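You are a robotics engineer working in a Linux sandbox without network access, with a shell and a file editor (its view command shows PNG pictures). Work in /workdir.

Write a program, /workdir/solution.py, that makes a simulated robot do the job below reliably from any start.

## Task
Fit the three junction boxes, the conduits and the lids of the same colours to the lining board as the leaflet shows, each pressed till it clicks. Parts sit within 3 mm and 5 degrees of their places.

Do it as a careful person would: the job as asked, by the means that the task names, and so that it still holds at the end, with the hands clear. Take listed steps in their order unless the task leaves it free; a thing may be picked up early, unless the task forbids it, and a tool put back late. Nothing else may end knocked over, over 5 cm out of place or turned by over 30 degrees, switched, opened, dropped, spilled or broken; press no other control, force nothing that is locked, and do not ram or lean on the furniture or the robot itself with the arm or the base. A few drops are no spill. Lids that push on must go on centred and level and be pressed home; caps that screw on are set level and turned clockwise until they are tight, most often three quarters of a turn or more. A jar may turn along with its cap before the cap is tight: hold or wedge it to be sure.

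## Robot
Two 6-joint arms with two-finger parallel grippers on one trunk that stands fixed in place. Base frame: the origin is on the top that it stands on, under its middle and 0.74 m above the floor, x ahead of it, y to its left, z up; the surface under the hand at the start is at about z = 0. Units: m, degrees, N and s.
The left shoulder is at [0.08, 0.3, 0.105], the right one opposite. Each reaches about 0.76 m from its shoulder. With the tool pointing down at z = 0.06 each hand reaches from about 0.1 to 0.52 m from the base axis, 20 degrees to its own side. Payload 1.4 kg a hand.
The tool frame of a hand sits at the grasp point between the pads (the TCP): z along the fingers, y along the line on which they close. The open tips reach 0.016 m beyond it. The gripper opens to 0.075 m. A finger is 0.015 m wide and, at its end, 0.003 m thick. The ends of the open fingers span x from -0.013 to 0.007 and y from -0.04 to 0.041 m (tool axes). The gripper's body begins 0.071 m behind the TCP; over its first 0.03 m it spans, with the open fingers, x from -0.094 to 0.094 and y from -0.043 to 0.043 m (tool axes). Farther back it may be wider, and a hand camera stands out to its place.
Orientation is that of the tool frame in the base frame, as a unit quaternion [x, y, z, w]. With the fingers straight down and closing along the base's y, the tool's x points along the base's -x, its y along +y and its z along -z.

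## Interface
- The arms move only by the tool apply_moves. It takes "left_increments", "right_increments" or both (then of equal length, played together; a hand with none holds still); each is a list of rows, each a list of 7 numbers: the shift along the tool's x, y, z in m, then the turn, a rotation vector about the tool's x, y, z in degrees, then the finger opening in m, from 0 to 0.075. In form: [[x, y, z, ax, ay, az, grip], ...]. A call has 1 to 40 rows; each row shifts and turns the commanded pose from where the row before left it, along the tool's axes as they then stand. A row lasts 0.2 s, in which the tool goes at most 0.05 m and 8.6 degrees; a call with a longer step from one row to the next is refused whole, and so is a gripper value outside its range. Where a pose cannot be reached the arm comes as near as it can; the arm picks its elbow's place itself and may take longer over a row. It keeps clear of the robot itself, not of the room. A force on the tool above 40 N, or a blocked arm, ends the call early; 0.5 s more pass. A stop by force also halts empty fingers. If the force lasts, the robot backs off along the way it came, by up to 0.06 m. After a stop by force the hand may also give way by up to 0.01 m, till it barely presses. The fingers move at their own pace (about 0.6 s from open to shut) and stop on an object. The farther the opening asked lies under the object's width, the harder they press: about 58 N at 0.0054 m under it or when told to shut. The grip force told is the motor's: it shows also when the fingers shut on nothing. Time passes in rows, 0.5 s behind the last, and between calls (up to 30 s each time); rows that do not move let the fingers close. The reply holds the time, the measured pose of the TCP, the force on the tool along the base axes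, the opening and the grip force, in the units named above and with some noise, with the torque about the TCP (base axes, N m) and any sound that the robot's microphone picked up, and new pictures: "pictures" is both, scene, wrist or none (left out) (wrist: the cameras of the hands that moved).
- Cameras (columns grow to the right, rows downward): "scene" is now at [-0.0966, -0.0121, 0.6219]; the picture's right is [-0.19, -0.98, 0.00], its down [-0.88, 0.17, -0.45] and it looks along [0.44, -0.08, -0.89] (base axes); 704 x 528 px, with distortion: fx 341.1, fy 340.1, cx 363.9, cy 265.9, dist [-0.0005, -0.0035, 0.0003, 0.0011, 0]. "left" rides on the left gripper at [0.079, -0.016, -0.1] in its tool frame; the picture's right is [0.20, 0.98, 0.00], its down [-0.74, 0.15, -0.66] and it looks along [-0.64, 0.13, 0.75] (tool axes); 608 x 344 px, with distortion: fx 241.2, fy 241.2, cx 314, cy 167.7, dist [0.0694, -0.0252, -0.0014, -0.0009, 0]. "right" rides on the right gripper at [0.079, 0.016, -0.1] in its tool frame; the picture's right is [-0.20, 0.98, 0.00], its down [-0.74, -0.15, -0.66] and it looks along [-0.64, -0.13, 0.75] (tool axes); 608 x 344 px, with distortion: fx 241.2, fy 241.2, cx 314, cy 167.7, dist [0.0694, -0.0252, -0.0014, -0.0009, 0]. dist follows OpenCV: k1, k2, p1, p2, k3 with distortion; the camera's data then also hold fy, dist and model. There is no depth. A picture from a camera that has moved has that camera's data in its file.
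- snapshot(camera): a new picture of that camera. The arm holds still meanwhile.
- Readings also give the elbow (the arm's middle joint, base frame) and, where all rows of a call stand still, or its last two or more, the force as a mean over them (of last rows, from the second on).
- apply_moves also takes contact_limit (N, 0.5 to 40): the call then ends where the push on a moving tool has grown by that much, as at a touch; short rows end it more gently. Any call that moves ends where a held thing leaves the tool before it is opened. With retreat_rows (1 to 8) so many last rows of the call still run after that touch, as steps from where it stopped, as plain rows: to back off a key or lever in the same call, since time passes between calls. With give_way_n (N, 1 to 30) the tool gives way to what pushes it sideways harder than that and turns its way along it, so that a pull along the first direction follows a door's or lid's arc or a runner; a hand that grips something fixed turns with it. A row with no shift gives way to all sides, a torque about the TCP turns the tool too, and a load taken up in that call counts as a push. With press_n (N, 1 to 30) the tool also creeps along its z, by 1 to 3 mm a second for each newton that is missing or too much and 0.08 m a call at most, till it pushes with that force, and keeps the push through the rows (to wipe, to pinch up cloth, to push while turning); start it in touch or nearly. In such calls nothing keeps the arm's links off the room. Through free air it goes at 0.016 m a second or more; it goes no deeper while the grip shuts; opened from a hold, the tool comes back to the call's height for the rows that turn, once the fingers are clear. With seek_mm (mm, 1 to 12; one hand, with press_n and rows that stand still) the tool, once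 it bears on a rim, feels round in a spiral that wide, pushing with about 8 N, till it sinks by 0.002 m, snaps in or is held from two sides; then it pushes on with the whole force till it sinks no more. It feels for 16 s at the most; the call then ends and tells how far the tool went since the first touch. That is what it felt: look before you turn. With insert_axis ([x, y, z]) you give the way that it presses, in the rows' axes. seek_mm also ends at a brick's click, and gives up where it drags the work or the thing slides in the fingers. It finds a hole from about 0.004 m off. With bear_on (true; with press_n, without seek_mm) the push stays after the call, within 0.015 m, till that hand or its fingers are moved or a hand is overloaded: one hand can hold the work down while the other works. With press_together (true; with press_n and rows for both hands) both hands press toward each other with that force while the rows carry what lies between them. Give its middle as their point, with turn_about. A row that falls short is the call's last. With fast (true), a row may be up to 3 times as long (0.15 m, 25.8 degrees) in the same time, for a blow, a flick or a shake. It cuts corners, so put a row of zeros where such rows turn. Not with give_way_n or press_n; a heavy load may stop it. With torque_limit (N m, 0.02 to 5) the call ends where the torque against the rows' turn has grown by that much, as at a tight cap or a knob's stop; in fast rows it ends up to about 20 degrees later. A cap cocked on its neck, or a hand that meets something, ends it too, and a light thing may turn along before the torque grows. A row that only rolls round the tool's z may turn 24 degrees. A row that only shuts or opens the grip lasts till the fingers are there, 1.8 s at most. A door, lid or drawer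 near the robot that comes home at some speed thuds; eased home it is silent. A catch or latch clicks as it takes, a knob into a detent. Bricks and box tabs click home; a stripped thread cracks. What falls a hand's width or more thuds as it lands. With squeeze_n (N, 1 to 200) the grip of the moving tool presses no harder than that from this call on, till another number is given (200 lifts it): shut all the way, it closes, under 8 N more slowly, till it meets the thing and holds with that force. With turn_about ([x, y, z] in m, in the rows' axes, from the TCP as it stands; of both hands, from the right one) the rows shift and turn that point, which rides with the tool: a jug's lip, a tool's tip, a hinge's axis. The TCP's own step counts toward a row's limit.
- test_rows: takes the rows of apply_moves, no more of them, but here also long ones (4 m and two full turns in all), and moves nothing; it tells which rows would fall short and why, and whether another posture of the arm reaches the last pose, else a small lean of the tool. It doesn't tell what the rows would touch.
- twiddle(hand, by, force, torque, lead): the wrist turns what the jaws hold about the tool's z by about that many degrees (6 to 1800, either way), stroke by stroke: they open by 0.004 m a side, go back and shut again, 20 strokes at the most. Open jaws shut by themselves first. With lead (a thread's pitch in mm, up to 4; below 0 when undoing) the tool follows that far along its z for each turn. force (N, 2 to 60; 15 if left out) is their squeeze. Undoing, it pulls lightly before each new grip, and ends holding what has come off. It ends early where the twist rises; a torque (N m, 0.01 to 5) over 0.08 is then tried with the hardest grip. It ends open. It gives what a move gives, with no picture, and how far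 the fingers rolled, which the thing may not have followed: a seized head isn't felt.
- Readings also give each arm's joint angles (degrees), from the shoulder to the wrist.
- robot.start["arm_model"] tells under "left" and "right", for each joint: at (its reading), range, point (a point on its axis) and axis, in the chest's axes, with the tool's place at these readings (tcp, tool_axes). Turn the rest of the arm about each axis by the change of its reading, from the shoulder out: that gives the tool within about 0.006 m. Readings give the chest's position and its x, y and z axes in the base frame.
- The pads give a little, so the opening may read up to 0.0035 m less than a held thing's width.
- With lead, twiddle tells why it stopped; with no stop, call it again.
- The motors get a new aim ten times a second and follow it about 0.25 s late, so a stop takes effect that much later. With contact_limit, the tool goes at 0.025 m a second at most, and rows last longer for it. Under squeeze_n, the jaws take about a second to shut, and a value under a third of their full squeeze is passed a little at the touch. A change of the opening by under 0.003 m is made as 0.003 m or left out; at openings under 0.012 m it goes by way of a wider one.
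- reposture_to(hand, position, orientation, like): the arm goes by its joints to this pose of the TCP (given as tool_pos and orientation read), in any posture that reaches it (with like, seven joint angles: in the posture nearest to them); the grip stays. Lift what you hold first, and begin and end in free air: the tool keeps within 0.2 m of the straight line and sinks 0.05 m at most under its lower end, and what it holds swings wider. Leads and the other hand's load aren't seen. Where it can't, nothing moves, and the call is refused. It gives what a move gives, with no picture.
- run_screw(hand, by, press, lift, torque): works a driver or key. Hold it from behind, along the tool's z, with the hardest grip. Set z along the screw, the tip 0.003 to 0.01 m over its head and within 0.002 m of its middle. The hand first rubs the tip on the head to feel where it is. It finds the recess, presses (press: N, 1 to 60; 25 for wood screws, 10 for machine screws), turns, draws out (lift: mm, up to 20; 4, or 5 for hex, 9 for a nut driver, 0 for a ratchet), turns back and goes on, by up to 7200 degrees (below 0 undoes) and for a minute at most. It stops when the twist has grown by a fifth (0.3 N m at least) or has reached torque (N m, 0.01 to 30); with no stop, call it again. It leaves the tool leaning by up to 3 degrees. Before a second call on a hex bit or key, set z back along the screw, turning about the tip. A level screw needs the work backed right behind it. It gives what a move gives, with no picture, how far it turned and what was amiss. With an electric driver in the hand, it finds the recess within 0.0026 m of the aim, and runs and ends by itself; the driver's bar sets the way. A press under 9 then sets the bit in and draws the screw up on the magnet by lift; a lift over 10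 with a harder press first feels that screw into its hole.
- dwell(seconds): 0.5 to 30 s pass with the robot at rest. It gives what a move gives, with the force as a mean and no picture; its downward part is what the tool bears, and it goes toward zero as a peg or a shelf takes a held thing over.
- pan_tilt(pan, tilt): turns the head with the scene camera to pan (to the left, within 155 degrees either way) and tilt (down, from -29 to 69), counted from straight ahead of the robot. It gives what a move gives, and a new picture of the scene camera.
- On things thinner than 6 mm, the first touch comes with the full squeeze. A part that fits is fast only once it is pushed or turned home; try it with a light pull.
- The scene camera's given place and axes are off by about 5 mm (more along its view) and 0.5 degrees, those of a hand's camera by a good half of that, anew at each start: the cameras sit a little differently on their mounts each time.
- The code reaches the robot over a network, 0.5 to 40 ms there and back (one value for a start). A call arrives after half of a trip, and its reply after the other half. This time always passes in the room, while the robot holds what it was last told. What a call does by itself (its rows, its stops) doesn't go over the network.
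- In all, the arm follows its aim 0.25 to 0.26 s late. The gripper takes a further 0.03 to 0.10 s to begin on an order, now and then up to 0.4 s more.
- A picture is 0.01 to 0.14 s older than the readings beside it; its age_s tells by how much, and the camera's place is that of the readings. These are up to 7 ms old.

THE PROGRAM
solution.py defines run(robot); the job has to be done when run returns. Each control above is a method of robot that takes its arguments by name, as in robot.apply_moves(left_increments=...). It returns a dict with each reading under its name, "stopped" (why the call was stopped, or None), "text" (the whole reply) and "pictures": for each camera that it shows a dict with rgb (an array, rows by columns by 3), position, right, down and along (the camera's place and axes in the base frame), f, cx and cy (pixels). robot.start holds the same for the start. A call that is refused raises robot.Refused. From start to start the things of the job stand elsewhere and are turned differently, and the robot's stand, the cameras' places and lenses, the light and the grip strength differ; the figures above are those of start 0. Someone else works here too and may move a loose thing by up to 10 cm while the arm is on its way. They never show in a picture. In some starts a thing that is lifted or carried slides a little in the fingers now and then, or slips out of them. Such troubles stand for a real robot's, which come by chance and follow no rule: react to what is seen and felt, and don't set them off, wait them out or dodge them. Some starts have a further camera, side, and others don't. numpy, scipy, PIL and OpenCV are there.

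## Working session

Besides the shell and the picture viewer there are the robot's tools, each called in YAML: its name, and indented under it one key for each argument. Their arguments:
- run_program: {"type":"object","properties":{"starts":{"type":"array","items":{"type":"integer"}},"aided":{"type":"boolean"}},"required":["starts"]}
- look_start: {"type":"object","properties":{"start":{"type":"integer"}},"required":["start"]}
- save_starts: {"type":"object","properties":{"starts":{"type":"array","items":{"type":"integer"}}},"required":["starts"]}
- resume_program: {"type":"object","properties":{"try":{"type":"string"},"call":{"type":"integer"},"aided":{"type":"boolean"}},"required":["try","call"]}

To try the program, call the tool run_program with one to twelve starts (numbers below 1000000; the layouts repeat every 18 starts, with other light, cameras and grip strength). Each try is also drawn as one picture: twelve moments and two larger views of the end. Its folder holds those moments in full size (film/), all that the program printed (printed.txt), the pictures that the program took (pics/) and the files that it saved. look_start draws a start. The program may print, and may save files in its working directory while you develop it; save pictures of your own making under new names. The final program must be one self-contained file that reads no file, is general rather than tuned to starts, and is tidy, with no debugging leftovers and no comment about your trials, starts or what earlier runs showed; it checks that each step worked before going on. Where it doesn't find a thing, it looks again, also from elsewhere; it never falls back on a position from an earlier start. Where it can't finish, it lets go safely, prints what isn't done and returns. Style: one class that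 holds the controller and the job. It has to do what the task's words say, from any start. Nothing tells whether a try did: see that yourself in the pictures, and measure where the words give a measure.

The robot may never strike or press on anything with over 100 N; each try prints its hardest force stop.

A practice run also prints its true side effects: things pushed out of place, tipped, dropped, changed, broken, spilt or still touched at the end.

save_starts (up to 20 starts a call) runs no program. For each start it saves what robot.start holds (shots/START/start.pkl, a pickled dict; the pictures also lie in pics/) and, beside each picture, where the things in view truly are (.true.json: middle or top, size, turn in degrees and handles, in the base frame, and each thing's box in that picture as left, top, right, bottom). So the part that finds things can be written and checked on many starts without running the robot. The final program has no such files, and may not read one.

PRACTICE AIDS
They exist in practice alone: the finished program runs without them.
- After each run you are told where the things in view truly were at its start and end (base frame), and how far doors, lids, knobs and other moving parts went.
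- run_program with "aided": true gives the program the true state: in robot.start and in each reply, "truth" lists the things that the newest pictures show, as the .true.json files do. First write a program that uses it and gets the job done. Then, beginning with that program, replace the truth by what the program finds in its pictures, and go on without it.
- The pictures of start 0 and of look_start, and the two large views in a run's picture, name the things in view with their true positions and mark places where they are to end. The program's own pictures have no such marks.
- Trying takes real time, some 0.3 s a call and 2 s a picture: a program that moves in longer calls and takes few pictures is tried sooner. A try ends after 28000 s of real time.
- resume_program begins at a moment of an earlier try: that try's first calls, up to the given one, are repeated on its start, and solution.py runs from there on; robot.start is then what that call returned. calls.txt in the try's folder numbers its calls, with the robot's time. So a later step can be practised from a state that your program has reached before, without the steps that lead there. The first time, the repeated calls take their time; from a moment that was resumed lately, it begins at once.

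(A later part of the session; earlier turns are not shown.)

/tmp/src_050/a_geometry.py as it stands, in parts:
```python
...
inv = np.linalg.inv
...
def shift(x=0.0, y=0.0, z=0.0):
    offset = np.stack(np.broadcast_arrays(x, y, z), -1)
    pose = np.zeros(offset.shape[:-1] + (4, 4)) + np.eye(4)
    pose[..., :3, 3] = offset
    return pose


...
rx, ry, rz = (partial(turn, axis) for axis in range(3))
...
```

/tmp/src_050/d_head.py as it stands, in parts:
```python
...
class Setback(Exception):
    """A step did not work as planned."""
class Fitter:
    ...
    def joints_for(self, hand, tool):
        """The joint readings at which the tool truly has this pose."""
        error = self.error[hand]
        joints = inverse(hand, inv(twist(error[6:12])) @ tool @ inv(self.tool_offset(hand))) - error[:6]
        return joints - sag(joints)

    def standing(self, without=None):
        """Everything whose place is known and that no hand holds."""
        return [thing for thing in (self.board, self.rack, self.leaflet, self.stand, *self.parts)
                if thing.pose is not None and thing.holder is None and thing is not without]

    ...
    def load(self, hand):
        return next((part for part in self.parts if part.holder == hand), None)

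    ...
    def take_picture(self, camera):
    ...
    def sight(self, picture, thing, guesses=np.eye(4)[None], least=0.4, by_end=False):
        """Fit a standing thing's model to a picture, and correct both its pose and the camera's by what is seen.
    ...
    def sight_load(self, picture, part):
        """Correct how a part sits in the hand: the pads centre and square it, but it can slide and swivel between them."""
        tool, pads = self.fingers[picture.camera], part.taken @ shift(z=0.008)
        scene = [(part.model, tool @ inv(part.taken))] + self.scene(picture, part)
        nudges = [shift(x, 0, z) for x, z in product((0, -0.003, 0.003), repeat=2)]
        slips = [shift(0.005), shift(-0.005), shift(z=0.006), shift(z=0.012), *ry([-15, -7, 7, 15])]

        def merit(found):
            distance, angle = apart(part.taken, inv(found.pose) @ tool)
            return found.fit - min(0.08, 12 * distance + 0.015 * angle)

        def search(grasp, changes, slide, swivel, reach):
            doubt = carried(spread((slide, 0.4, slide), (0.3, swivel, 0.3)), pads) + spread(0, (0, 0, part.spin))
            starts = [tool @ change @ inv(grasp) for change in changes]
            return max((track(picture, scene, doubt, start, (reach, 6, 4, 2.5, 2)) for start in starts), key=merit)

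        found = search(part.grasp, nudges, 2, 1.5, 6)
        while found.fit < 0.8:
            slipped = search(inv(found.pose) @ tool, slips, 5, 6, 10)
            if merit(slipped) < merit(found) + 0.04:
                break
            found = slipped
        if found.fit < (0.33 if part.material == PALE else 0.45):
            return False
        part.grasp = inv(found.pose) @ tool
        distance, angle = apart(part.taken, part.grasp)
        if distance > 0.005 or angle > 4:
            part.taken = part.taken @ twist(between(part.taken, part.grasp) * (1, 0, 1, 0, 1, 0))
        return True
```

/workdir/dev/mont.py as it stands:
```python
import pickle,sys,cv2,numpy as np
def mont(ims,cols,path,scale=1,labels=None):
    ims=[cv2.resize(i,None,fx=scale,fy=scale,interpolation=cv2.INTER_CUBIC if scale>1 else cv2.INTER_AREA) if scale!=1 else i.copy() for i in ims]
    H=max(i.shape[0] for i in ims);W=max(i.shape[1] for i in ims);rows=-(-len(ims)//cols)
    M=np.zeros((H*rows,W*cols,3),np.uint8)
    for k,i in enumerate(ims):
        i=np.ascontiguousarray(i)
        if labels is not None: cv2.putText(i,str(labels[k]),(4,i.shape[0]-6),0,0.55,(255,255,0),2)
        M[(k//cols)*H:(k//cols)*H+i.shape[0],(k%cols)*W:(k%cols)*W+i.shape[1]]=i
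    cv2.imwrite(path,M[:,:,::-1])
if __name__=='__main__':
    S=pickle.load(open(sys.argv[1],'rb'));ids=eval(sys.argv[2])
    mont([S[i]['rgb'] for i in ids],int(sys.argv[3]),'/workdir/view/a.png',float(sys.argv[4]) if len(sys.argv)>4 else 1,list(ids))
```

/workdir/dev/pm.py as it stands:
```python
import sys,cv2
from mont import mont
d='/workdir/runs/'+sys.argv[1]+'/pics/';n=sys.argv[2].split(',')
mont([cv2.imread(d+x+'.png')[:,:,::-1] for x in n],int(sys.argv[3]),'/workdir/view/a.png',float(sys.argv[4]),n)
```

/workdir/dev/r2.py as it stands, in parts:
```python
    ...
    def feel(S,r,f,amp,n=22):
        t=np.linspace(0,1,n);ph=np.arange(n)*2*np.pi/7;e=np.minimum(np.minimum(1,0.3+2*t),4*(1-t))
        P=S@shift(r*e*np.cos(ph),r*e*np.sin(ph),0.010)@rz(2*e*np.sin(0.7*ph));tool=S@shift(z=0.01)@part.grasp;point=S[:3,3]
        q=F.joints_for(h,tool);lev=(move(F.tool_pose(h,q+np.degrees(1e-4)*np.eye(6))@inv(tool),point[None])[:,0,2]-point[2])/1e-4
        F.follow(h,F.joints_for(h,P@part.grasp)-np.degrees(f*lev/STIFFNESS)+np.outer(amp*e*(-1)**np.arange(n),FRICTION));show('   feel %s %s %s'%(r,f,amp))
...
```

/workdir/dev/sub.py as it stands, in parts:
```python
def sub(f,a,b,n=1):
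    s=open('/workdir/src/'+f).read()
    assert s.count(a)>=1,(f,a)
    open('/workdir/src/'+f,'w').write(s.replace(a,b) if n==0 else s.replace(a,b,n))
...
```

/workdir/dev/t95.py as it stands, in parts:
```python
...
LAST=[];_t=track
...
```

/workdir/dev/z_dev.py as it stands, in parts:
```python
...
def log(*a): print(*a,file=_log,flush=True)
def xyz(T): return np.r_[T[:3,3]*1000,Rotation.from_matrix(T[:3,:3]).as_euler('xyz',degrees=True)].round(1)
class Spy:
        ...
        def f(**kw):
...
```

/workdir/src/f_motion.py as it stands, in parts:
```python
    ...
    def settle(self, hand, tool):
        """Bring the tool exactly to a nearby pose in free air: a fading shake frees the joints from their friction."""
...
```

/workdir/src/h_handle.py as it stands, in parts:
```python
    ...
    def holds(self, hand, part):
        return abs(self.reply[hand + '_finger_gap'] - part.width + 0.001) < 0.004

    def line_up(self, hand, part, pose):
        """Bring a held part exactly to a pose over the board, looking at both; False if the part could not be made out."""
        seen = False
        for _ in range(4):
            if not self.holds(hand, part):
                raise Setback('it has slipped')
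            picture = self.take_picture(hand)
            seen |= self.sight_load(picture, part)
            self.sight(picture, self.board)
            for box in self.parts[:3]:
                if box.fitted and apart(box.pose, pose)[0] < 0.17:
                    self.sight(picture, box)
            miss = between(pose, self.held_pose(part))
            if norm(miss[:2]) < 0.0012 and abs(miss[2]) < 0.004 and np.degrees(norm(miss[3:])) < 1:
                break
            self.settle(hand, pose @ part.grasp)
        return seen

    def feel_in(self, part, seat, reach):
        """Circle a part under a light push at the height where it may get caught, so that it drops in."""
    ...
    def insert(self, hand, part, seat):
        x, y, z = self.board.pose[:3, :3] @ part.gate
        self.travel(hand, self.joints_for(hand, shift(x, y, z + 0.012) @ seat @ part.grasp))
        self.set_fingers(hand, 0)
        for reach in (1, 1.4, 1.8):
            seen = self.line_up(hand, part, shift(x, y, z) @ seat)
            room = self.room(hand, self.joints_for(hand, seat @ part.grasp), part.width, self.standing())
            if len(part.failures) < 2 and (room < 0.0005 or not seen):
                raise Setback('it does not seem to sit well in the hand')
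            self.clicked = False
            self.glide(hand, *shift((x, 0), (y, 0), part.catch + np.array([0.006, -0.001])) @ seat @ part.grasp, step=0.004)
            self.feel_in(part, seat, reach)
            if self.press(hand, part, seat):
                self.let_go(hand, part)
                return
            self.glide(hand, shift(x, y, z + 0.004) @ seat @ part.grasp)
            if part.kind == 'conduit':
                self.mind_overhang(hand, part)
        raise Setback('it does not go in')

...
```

run_program:
  starts: [244,245,246,247,248,249,250,251]
  aided: true

```text
start 244: the program ran to its end; ended at 527 s after 239 calls; force stops 0; side effects: none; picture: runs/052_start244/film.png
truly, at the start (base frame, m): junction box middle [0.304, -0.144, 0.027], turned 35.0 degrees; box lid middle [0.301, -0.384, 0.014], turned 32.0 degrees; junction box middle [0.449, -0.364, 0.027], turned -102.0 degrees; box lid middle [0.181, -0.258, 0.014], turned -33.0 degrees; junction box middle [0.125, -0.094, 0.027], turned -7.0 degrees; box lid middle [0.451, -0.252, 0.014], turned 4.0 degrees; long conduit middle [0.367, 0.55, 0.01], turned 154.0 degrees; medium conduit middle [0.31, 0.444, 0.022], turned 0.0 degrees; short conduit middle [0.222, 0.335, 0.01], turned 62.0 degrees; leaflet middle [0.542, 0.19, 0.133], turned -84.0 degrees; insulating tape middle [0.66, 0.6, 0.01], turned -90.0 degrees
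truly, at the end (base frame, m): junction box middle [0.205, 0.23, 0.056], turned -90.0 degrees; box lid middle [0.301, -0.384, 0.014], turned 32.0 degrees; junction box middle [0.205, -0.03, 0.056], turned -90.0 degrees; box lid middle [0.181, -0.258, 0.014], turned -33.0 degrees; junction box middle [0.345, -0.03, 0.056], turned -90.0 degrees; box lid middle [0.451, -0.252, 0.014], turned 4.0 degrees; long conduit middle [0.345, 0.134, 0.064], turned -90.0 degrees; medium conduit middle [0.31, 0.446, 0.022], turned 0.0 degrees; short conduit middle [0.222, 0.335, 0.01], turned 62.0 degrees
long conduit True ['let go']

start 245: the program ran to its end; ended at 485 s after 231 calls; force stops 0; side effects: none; picture: runs/052_start245/film.png
truly, at the start (base frame, m): junction box middle [0.321, -0.402, 0.027], turned 31.0 degrees; box lid middle [0.344, -0.593, 0.014], turned -6.0 degrees; junction box middle [0.554, -0.305, 0.027], turned -50.0 degrees; box lid middle [0.233, -0.566, 0.014], turned 120.0 degrees; junction box middle [0.561, -0.407, 0.027], turned -66.0 degrees; box lid middle [0.154, -0.368, 0.014], turned 159.0 degrees; long conduit middle [0.36, 0.306, 0.022], turned 0.0 degrees; medium conduit middle [0.377, 0.393, 0.01], turned 151.0 degrees; short conduit middle [0.258, 0.203, 0.01], turned 104.0 degrees; leaflet middle [0.566, 0.015, 0.133], turned -92.0 degrees; insulating tape middle [0.71, 0.4, 0.01], turned -90.0 degrees
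truly, at the end (base frame, m): junction box middle [0.255, 0.03, 0.056], turned -90.0 degrees; box lid middle [0.344, -0.593, 0.014], turned -6.0 degrees; junction box middle [0.255, -0.23, 0.056], turned -90.0 degrees; box lid middle [0.233, -0.566, 0.014], turned 120.0 degrees; junction box middle [0.395, -0.23, 0.056], turned -90.0 degrees; box lid middle [0.154, -0.368, 0.014], turned 159.0 degrees; long conduit middle [0.395, -0.066, 0.064], turned -90.0 degrees; medium conduit middle [0.377, 0.393, 0.01], turned 151.0 degrees; short conduit middle [0.258, 0.203, 0.01], turned 104.0 degrees
long conduit True ['let go']

start 246: the program ran to its end; ended at 578 s after 244 calls; force stops 0; side effects: none; picture: runs/052_start246/film.png
truly, at the start (base frame, m): junction box middle [0.065, -0.126, 0.027], turned -156.0 degrees; box lid middle [0.209, -0.259, 0.014], turned -17.0 degrees; junction box middle [0.416, -0.226, 0.027], turned 111.0 degrees; box lid middle [0.446, -0.342, 0.014], turned 1.0 degrees; junction box middle [0.323, -0.194, 0.027], turned 171.0 degrees; box lid middle [0.535, -0.216, 0.014], turned -135.0 degrees; long conduit middle [0.311, 0.58, 0.01], turned 11.0 degrees; medium conduit middle [0.357, 0.341, 0.01], turned 0.0 degrees; short conduit middle [0.36, 0.384, 0.022], turned -90.0 degrees; leaflet middle [0.566, 0.061, 0.133], turned -88.0 degrees
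truly, at the end (base frame, m): junction box middle [0.255, 0.23, 0.056], turned -90.0 degrees; box lid middle [0.209, -0.259, 0.014], turned -17.0 degrees; junction box middle [0.255, -0.03, 0.056], turned -90.0 degrees; box lid middle [0.446, -0.342, 0.014], turned 1.0 degrees; junction box middle [0.395, -0.03, 0.056], turned -90.0 degrees; box lid middle [0.535, -0.216, 0.014], turned -135.0 degrees; long conduit middle [0.395, 0.134, 0.064], turned 90.0 degrees; medium conduit middle [0.357, 0.341, 0.01], turned 0.0 degrees; short conduit middle [0.36, 0.384, 0.022], turned -90.0 degrees
blue box True ['the arm was st']
long conduit True ['let go']

start 247: the program ran to its end; ended at 484 s after 222 calls; force stops 0; side effects: none; picture: runs/052_start247/film.png
truly, at the start (base frame, m): junction box middle [0.084, -0.105, 0.027], turned -104.0 degrees; box lid middle [0.445, -0.261, 0.014], turned 119.0 degrees; junction box middle [0.526, -0.447, 0.027], turned -168.0 degrees; box lid middle [0.332, -0.317, 0.014], turned 149.0 degrees; junction box middle [0.229, -0.233, 0.027], turned -74.0 degrees; box lid middle [0.204, -0.37, 0.014], turned 36.0 degrees; long conduit middle [0.3, 0.51, 0.01], turned -4.0 degrees; medium conduit middle [0.36, 0.394, 0.022], turned 0.0 degrees; short conduit middle [0.473, 0.349, 0.01], turned -92.0 degrees; leaflet middle [0.603, 0.088, 0.133], turned -90.0 degrees; insulating tape middle [0.71, 0.55, 0.01], turned -90.0 degrees
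truly, at the end (base frame, m): junction box middle [0.255, 0.18, 0.056], turned -90.0 degrees; box lid middle [0.445, -0.261, 0.014], turned 119.0 degrees; junction box middle [0.255, -0.08, 0.056], turned -90.0 degrees; box lid middle [0.332, -0.317, 0.014], turned 149.0 degrees; junction box middle [0.395, -0.08, 0.056], turned -90.0 degrees; box lid middle [0.204, -0.37, 0.014], turned 36.0 degrees; long conduit middle [0.3, 0.51, 0.01], turned -4.0 degrees; medium conduit middle [0.255, 0.05, 0.064], turned -90.0 degrees; short conduit middle [0.473, 0.349, 0.01], turned -92.0 degrees
medium conduit True ['let go']

start 248: the program ran to its end; ended at 677 s after 301 calls; force stops 0; side effects: none; picture: runs/052_start248/film.png
truly, at the start (base frame, m): junction box middle [0.345, -0.18, 0.027], turned -152.0 degrees; box lid middle [0.566, -0.281, 0.014], turned 176.0 degrees; junction box middle [0.519, -0.186, 0.027], turned 46.0 degrees; box lid middle [0.158, 0.039, 0.014], turned -60.0 degrees; junction box middle [0.386, -0.352, 0.027], turned -152.0 degrees; box lid middle [0.044, -0.138, 0.014], turned 2.0 degrees; long conduit middle [0.346, 0.589, 0.01], turned -140.0 degrees; medium conduit middle [0.36, 0.444, 0.022], turned 0.0 degrees; short conduit middle [0.27, 0.36, 0.016], turned 90.0 degrees; leaflet middle [0.553, 0.148, 0.133], turned -84.0 degrees
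truly, at the end (base frame, m): junction box middle [0.255, 0.23, 0.056], turned -90.0 degrees; box lid middle [0.566, -0.281, 0.014], turned 176.0 degrees; junction box middle [0.255, -0.03, 0.056], turned -90.0 degrees; box lid middle [0.158, 0.039, 0.014], turned -60.0 degrees; junction box middle [0.395, -0.03, 0.056], turned -90.0 degrees; box lid middle [0.044, -0.138, 0.014], turned 2.0 degrees; long conduit middle [0.346, 0.589, 0.01], turned -140.0 degrees; medium conduit middle [0.255, 0.1, 0.064], turned 90.0 degrees; short conduit middle [0.27, 0.36, 0.016], turned 90.0 degrees
green box True ['it does not se']
medium conduit True ['let go']

start 249: the program ran to its end; ended at 446 s after 204 calls; force stops 0; side effects: none; picture: runs/052_start249/film.png
truly, at the start (base frame, m): junction box middle [0.145, -0.56, 0.027], turned -129.0 degrees; box lid middle [0.468, -0.681, 0.014], turned 160.0 degrees; junction box middle [0.401, -0.592, 0.027], turned 15.0 degrees; box lid middle [0.162, -0.658, 0.014], turned -168.0 degrees; junction box middle [0.372, -0.446, 0.027], turned 134.0 degrees; box lid middle [0.272, -0.54, 0.014], turned 67.0 degrees; long conduit middle [0.431, 0.26, 0.01], turned -30.0 degrees; medium conduit middle [0.36, 0.144, 0.022], turned 0.0 degrees; short conduit middle [0.292, 0.068, 0.01], turned 4.0 degrees; insulating tape middle [0.71, 0.3, 0.01], turned -90.0 degrees
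truly, at the end (base frame, m): junction box middle [0.255, -0.07, 0.056], turned -91.0 degrees; box lid middle [0.468, -0.681, 0.014], turned 160.0 degrees; junction box middle [0.255, -0.33, 0.056], turned -90.0 degrees; box lid middle [0.162, -0.658, 0.014], turned -168.0 degrees; junction box middle [0.395, -0.33, 0.056], turned -90.0 degrees; box lid middle [0.272, -0.54, 0.014], turned 67.0 degrees; long conduit middle [0.431, 0.26, 0.01], turned -30.0 degrees; medium conduit middle [0.255, -0.2, 0.064], turned 90.0 degrees; short conduit middle [0.292, 0.068, 0.01], turned 4.0 degrees
medium conduit True ['let go']

start 250: the program ran to its end; ended at 492 s after 222 calls; force stops 0; side effects: none; picture: runs/052_start250/film.png
truly, at the start (base frame, m): junction box middle [0.478, -0.208, 0.027], turned 27.0 degrees; box lid middle [0.232, -0.336, 0.014], turned 0.0 degrees; junction box middle [0.599, -0.234, 0.027], turned -42.0 degrees; box lid middle [0.289, -0.23, 0.014], turned 150.0 degrees; junction box middle [0.163, -0.093, 0.027], turned -47.0 degrees; box lid middle [0.335, -0.337, 0.014], turned -12.0 degrees; long conduit middle [0.4, 0.542, 0.01], turned -51.0 degrees; medium conduit middle [0.283, 0.271, 0.012], turned -173.0 degrees; short conduit middle [0.46, 0.306, 0.01], turned 21.0 degrees; leaflet middle [0.627, 0.084, 0.133], turned -92.0 degrees; insulating tape middle [0.71, 0.55, 0.01], turned -90.0 degrees
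truly, at the end (base frame, m): junction box middle [0.255, 0.18, 0.056], turned -90.0 degrees; box lid middle [0.232, -0.336, 0.014], turned 0.0 degrees; junction box middle [0.255, -0.08, 0.056], turned -90.0 degrees; box lid middle [0.289, -0.23, 0.014], turned 150.0 degrees; junction box middle [0.395, -0.08, 0.056], turned -90.0 degrees; box lid middle [0.335, -0.337, 0.014], turned -12.0 degrees; long conduit middle [0.395, 0.084, 0.064], turned 90.0 degrees; medium conduit middle [0.283, 0.271, 0.012], turned -173.0 degrees; short conduit middle [0.46, 0.306, 0.01], turned 21.0 degrees
long conduit True ['let go']

start 251: the program ran to its end; ended at 508 s after 235 calls; force stops 0; side effects: none; picture: runs/052_start251/film.png
truly, at the start (base frame, m): junction box middle [0.491, -0.351, 0.027], turned 65.0 degrees; box lid middle [0.641, -0.359, 0.014], turned -42.0 degrees; junction box middle [0.131, -0.463, 0.027], turned -120.0 degrees; junction box middle [0.205, -0.37, 0.027], turned -164.0 degrees; box lid middle [0.276, -0.602, 0.014], turned -70.0 degrees; long conduit middle [0.343, 0.364, 0.01], turned 179.0 degrees; medium conduit middle [0.331, 0.306, 0.022], turned 180.0 degrees; short conduit middle [0.266, 0.129, 0.01], turned -101.0 degrees; insulating tape middle [0.71, 0.4, 0.01], turned -90.0 degrees; leaflet middle [0.63, -0.021, 0.133], turned -84.0 degrees
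truly, at the end (base frame, m): junction box middle [0.255, 0.03, 0.056], turned -90.0 degrees; box lid middle [0.641, -0.359, 0.014], turned -42.0 degrees; junction box middle [0.255, -0.23, 0.056], turned -90.0 degrees; box lid middle [0.635, -0.481, 0.014], turned -114.0 degrees; junction box middle [0.395, -0.23, 0.056], turned -90.0 degrees; box lid middle [0.276, -0.602, 0.014], turned -70.0 degrees; long conduit middle [0.343, 0.364, 0.01], turned 179.0 degrees; medium conduit middle [0.255, -0.1, 0.064], turned 90.0 degrees; short conduit middle [0.266, 0.129, 0.01], turned -101.0 degrees
medium conduit True ['let go']
```

```bash
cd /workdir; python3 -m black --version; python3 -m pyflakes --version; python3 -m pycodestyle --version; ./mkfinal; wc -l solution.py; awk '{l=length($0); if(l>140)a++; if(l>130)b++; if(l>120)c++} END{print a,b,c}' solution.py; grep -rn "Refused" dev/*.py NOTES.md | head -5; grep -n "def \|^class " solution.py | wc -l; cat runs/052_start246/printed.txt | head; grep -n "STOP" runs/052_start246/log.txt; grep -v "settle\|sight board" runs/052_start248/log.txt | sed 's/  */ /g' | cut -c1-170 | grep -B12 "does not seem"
```

```text
1568 solution.py
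3 15 80
dev/e6.py:17:        except robot.Refused as e: r=dict(text='REF '+str(e))
dev/r11.py:33:            except robot.Refused as e: out.append(dict(h=h,gap=gap,path=path,text='REF'+str(e)));continue
140
blue box True ['the arm was st']
long conduit True ['let go']
60:   #73 apply_moves {} STOP stopped in row 5 (right hand): the held thing left the tool; the commanded pose is now the measured one {}
 #153 fingers 0 0.0557 16.5
 #154 glide True err [ 0.7 -0.1 -0.2] 0.10 F [1.8, 0.8, -1.4]
 #156 fingers 0 0.055 54.7
 pic35 load False fit 0.30 17 in tool [0. 0. 0. 0. 0. 0.]
 pic35 #157 sight blue box False fit 0.00 0 moved [ 0. 0. 0. -0. 0. 0.] cam [-0. -0. -0. 0. 0. -0.]
 pic36 load False fit 0.35 25 in tool [0. 0. 0. 0. 0. 0.]
 pic36 #161 sight blue box False fit 0.00 0 moved [ 0. 0. 0. -0. 0. 0.] cam [ 0. 0. 0. -0. 0. -0.]
 pic37 load False fit 0.35 25 in tool [0. 0. 0. 0. 0. 0.]
 pic37 #165 sight blue box False fit 0.00 0 moved [ 0. 0. 0. -0. 0. 0.] cam [ 0. 0. 0. -0. 0. 0.]
 pic38 load False fit 0.34 25 in tool [0. 0. 0. 0. 0. 0.]
 pic38 #169 sight blue box False fit 0.00 0 moved [ 0. 0. 0. -0. 0. 0.] cam [-0. -0. 0. 0. 0. 0.]
 #170 apply_moves {} {'heard': 'snap'}
SETBACK #172 green box it does not seem to sit well in the hand
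python3.13: No module named black
python3.13: No module named pyflakes
python3.13: No module named pycodestyle
```

```bash
cd /workdir; grep -v "sight board" runs/052_start248/log.txt | sed 's/  */ /g' | cut -c1-170 | grep -B32 -A25 "does not seem" | grep -v " lid \| rack\|blue box"; ls runs/052_start248/pics | tr '\n' ' '
```

```text
 #136 bear 16 True [-0.2 -1.1 -0.7 -0.2 0.1 -0.1] F [0.9, 1.0, 13.8]
 #137 apply_moves {} {'heard': 'snap'}
 #137 bear 20 True CLICK [-1.1 -1. -1.9 -0.3 0.4 0.1] F [0.5, -0.5, 17.5]
 #141 fingers 0.0648 0.0651 0.1
 #142 glide True err [-0.2 -0.1 1. ] 0.27 F [-1.3, -1.4, -2.2]
 plan green box right tilt 0 final cost 0.4 q [ -6. 15. 109. 49. -11. -48.] -> [ 39. 32. 78. 60. -8. -35.] 0.0s
 vantage [ -4. 3. -19. 22. 8. 3.]
 pic32 #145 sight green box True fit 0.82 0.73 0.67 0.77 435 moved [ 3.2 -6.1 -0. 0. 0. -3.6] cam [ 1. -0. -1.2 -0.1 0. -0. ]
 plan green box right tilt 0 final cost -1.1 q [ -8. 14. 110. 49. -11. -51.] -> [ 38. 32. 78. 60. -8. -35.] 0.0s
 pic33 #147 sight green box True fit 0.78 402 moved [ 0.1 0.2 -0. -0. -0. 0.1] cam [-0.2 0.3 -0.1 0.1 0. 0. ]
 settle 3 err [ 0.5 -0.6 0.3] 0.14
 pic34 #151 sight green box True fit 0.76 402 moved [ 0.2 -0.3 -0. 0. -0. -0.1] cam [ 0.2 0. -0.1 0. -0. -0.1]
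 #152 glide True err [-0.6 -0.4 -0.7] 0.11 F [-0.8, 0.1, 2.3]
 #152 reach True err [-0.6 -0.4 -0.7] F [-0.8, 0.1, 2.3]
 #153 fingers 0 0.0557 16.5
 #154 glide True err [ 0.7 -0.1 -0.2] 0.10 F [1.8, 0.8, -1.4]
 #156 fingers 0 0.055 54.7
 pic35 load False fit 0.30 17 in tool [0. 0. 0. 0. 0. 0.]
 settle 3 err [ 0.3 -3.4 8.8] 1.13
 pic36 load False fit 0.35 25 in tool [0. 0. 0. 0. 0. 0.]
 settle 3 err [ 0.5 -2.1 8.8] 1.17
 pic37 load False fit 0.35 25 in tool [0. 0. 0. 0. 0. 0.]
 settle 3 err [-0.1 -2.5 4.4] 0.80
 pic38 load False fit 0.34 25 in tool [0. 0. 0. 0. 0. 0.]
 #170 apply_moves {} {'heard': 'snap'}
 settle 3 err [-7.8 -2.4 -9.1] 2.73
SETBACK #172 green box it does not seem to sit well in the hand
 #174 apply_moves {} {'heard': 'pop'}
 #174 glide True err [13.5 7.1 1.2] 3.84 F [0.0, -0.4, -2.5]
 settle 3 err [1.6 0. 2.3] 0.77
 pic39 load True fit 0.66 33 in tool [-3.7 -0.1 28.9 -0. -2.2 -0. ]
 #180 glide True err [8.9 1.5 7.8] 2.41 F [2.3, 1.0, 7.5]
 #184 fingers 0.074 0.0739 0.2
 #185 glide True err [-2.1 -1.1 -3.3] 0.82 F [-5.6, -1.2, -2.6]
 pic40 #186 sight green box True fit 0.77 407 moved [13.4 1.6 0. 0. -0. -0.3] cam [-0.3 -0.3 -0.7 0.1 -0. -0. ]
 pic43 #198 sight green box True fit 0.77 0.72 0.62 0.66 399 moved [-0.1 0.1 -0. -0. -0. -1.6] cam [-0.2 -0.2 0.1 -0. 0. 0. ]
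 plan green box right tilt 0 final cost 1.0 q [ 19. 42. 69. 57. -4. -18.] -> [ 39. 32. 77. 60. -8. -35.] 0.0s
 vantage [ -0. 1. -16. 16. 0. 0.]
 pic44 FALLEN green box [0.79 0.79 0.71] True [ 493.4 -147.3 12. 0. 0. 0.6] tilt 0 [[0.5, -0.148, 0.027]]
 pic44 #201 sight green box True fit 0.77 0.70 0.60 0.66 349 moved [-0. -0.5 0. 0. -0. -0.5] cam [ 0.1 -0.2 0.2 0.1 -0. -0. ]
 plan green box right tilt 0 final cost -0.5 q [ 19. 41. 70. 56. -3. -15.] -> [ 39. 32. 78. 60. -8. -35.] 0.0s
 pic45 #203 sight green box True fit 0.78 424 moved [ 0.5 -0.7 0. 0. -0. -0. ] cam [ 0.2 -0.2 0.1 0. -0. -0. ]
 settle 3 err [-1. 0.3 -1.8] 0.24
 pic46 #207 sight green box True fit 0.77 403 moved [-0.5 1.1 0. 0. -0. -0.1] cam [-0.2 0.1 0.2 0. -0. -0. ]
 #208 glide True err [-0.6 -0.7 0.7] 0.38 F [-4.4, -1.8, 0.3]
 #208 reach True err [-0.6 -0.7 0.7] F [-4.4, -1.8, 0.3]
 #209 fingers 0 0.0557 13.7
 #210 glide True err [-0.9 -0.9 -0.6] 0.17 F [0.1, 0.1, -0.7]
000_left.json 000_left.png 000_right.json 000_right.png 000_scene.json 000_scene.png 009_scene.json 009_scene.png 011_scene.json 011_scene.png 012_scene.json 012_scene.png 014_scene.json 014_scene.png 015_scene.json 015_scene.png 017_scene.json 017_scene.png 021_right.json 021_right.png 023_right.json 023_right.png 026_right.json 026_right.png 028_right.json 028_right.png 031_right.json 031_right.png 035_right.json 035_right.png 046_right.json 046_right.png 054_right.json 054_right.png 063_left.json 063_left.png 065_left.json 065_left.png 068_left.json 068_left.png 070_left.json 070_left.png 072_left.json 072_left.png 077_left.json 077_left.png 085_left.json 085_left.png 089_left.json 089_left.png 104_left.json 104_left.png 112_right.json 112_right.png 114_right.json 114_right.png 119_right.json 119_right.png 129_right.json 129_right.png 136_right.json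 136_right.png 139_right.json 139_right.png 141_right.json 141_right.png 144_right.json 144_right.png 151_right.json 151_right.png 156_right.json 156_right.png 158_right.json 158_right.png 172_right.json 172_right.png 175_right.json 175_right.png 177_right.json 177_right.png 181_right.json 181_right.png 188_right.json 188_right.png 192_right.json 192_right.png 197_right.json 197_right.png 201_right.json 201_right.png 213_right.json 213_right.png 220_right.json 220_right.png 225_scene.json 225_scene.png 227_scene.json 227_scene.png 228_scene.json 228_scene.png 230_scene.json 230_scene.png 231_scene.json 231_scene.png 233_scene.json 233_scene.png 236_right.json 236_right.png 239_right.json 239_right.png 243_right.json 243_right.png 249_right.json 249_right.png 254_right.json 254_right.png 268_right.json 268_right.png 274_left.json 274_left.png 277_left.json 277_left.png 280_left.json 280_left.png 295_scene.json 295_scene.png 297_scene.json 297_scene.png 298_scene.json 298_scene.png 300_scene.json 300_scene.png 301_scene.json 301_scene.png 303_scene.json 303_scene.png 306_left.json 306_left.png 308_left.json 308_left.png 312_left.json 312_left.png 318_left.json 318_left.png 321_left.json 321_left.png 326_left.json 326_left.png 337_left.json 337_left.png 
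```

```bash
cd /workdir/dev; python3 pm.py 052_start248 177_right,181_right,188_right,192_right,201_right,213_right 2 1
```

```text
(no output)
```

View /workdir/view/a.png

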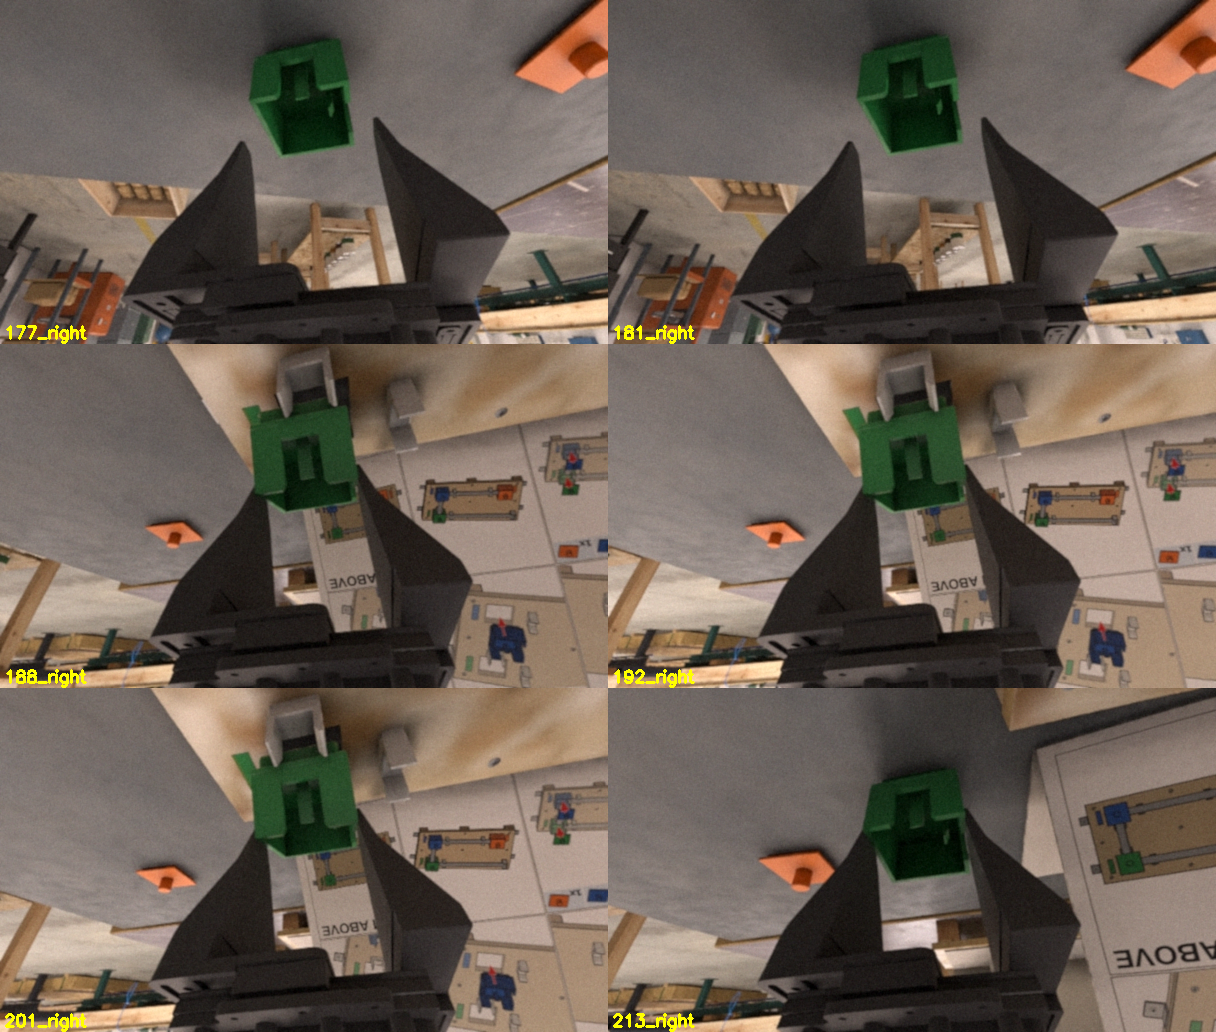

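```bash
cd /workdir/dev; python3 - <<'E'
from sub import *
sub('h_handle.py','''        """Bring a held part exactly to a pose over the board, looking at both; False if the part could not be made out."""
        seen = False
        for _ in range(4):
            if not self.holds(hand, part):
                raise Setback('it has slipped')
            picture = self.take_picture(hand)
            seen |= self.sight_load(picture, part)
            self.sight(picture, self.board)
''','''        """Bring a held part exactly to a pose over the board, looking at both; one that failed twice may go by feel."""
        known = len(part.failures) > 1
        for _ in range(4):
            picture = self.take_picture(hand)
            known |= self.sight_load(picture, part)
            if not known or not self.holds(hand, part):
                raise Setback('it is not seen in the hand')
            self.sight(picture, self.board)
''')
sub('h_handle.py','''                break
            self.settle(hand, pose @ part.grasp)
        return seen
''','''                return
            self.settle(hand, pose @ part.grasp)
''')
sub('h_handle.py','''            seen = self.line_up(hand, part, shift(x, y, z) @ seat)
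            room = self.room(hand, self.joints_for(hand, seat @ part.grasp), part.width, self.standing())
            if len(part.failures) < 2 and (room < 0.0005 or not seen):
                raise Setback('it does not seem to sit well in the hand')
''','''            self.line_up(hand, part, shift(x, y, z) @ seat)
            room = self.room(hand, self.joints_for(hand, seat @ part.grasp), part.width, self.standing())
            if room < 0.0005 and len(part.failures) < 2:
                raise Setback('it sits badly in the hand')
''')
sub('d_head.py','''[shift(0.005), shift(-0.005), shift(z=0.006), shift(z=0.012), *ry([-15, -7, 7, 15])]''','''[*shift([-0.005, 0.005]), *shift(z=np.arange(0.006, part.hover - 0.02, 0.006)), *ry([-15, -7, 7, 15])]''')
E
cat > t98.py <<'E'
from t95 import *
import re
def loads(run):
    return [(int(m[1]),m[2],float(m[3]),m[4]) for m in re.finditer(r'pic(\d+) load (\w+) fit ([\d.]+) \d+ in tool (.*)',open(f'../runs/{run}/log.txt').read())]
for run in sys.argv[1:]:
    for i,ok,fit,txt in loads(run):
        F,p,rgb,s=load(run,i);part=F.load(p.camera);g=part.taken;LAST.clear();t=time.time();r=F.sight_load(p,part)
        new=xyz(inv(part.grasp)@g);old=np.array([float(x) for x in txt.strip('[]').split()])
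        if str(r)!=ok or abs(new-old).max()>0.6: print(run,i,part.name,ok,fit,old,'->',r,'%.2f'%max(f.fit for f in LAST),new,'%.1fs'%(time.time()-t))
    load.__defaults__[0].clear()
E
OMP_NUM_THREADS=1 python3 t98.py 052_start248 $(cd ../runs; ls -d 050_start22*) > /tmp/a.txt & OMP_NUM_THREADS=1 python3 t98.py $(cd ../runs; ls -d 050_start23* 050_start213); wait; cat /tmp/a.txt
```

```text
052_start248 35 green box False 0.3 [0. 0. 0. 0. 0. 0.] -> True 0.64 [ 5.2 -0.1 31.6 -0.  19.  -0. ] 5.3s
052_start248 36 green box False 0.35 [0. 0. 0. 0. 0. 0.] -> True 0.64 [ 5.2 -0.1 31.4 -0.  18.6 -0. ] 5.4s
052_start248 37 green box False 0.35 [0. 0. 0. 0. 0. 0.] -> True 0.64 [ 5.2 -0.2 31.6 -0.  22.7 -0. ] 5.3s
052_start248 38 green box False 0.34 [0. 0. 0. 0. 0. 0.] -> True 0.69 [ 4.9 -0.1 31.1  0.  17.9 -0.1] 5.2s
```

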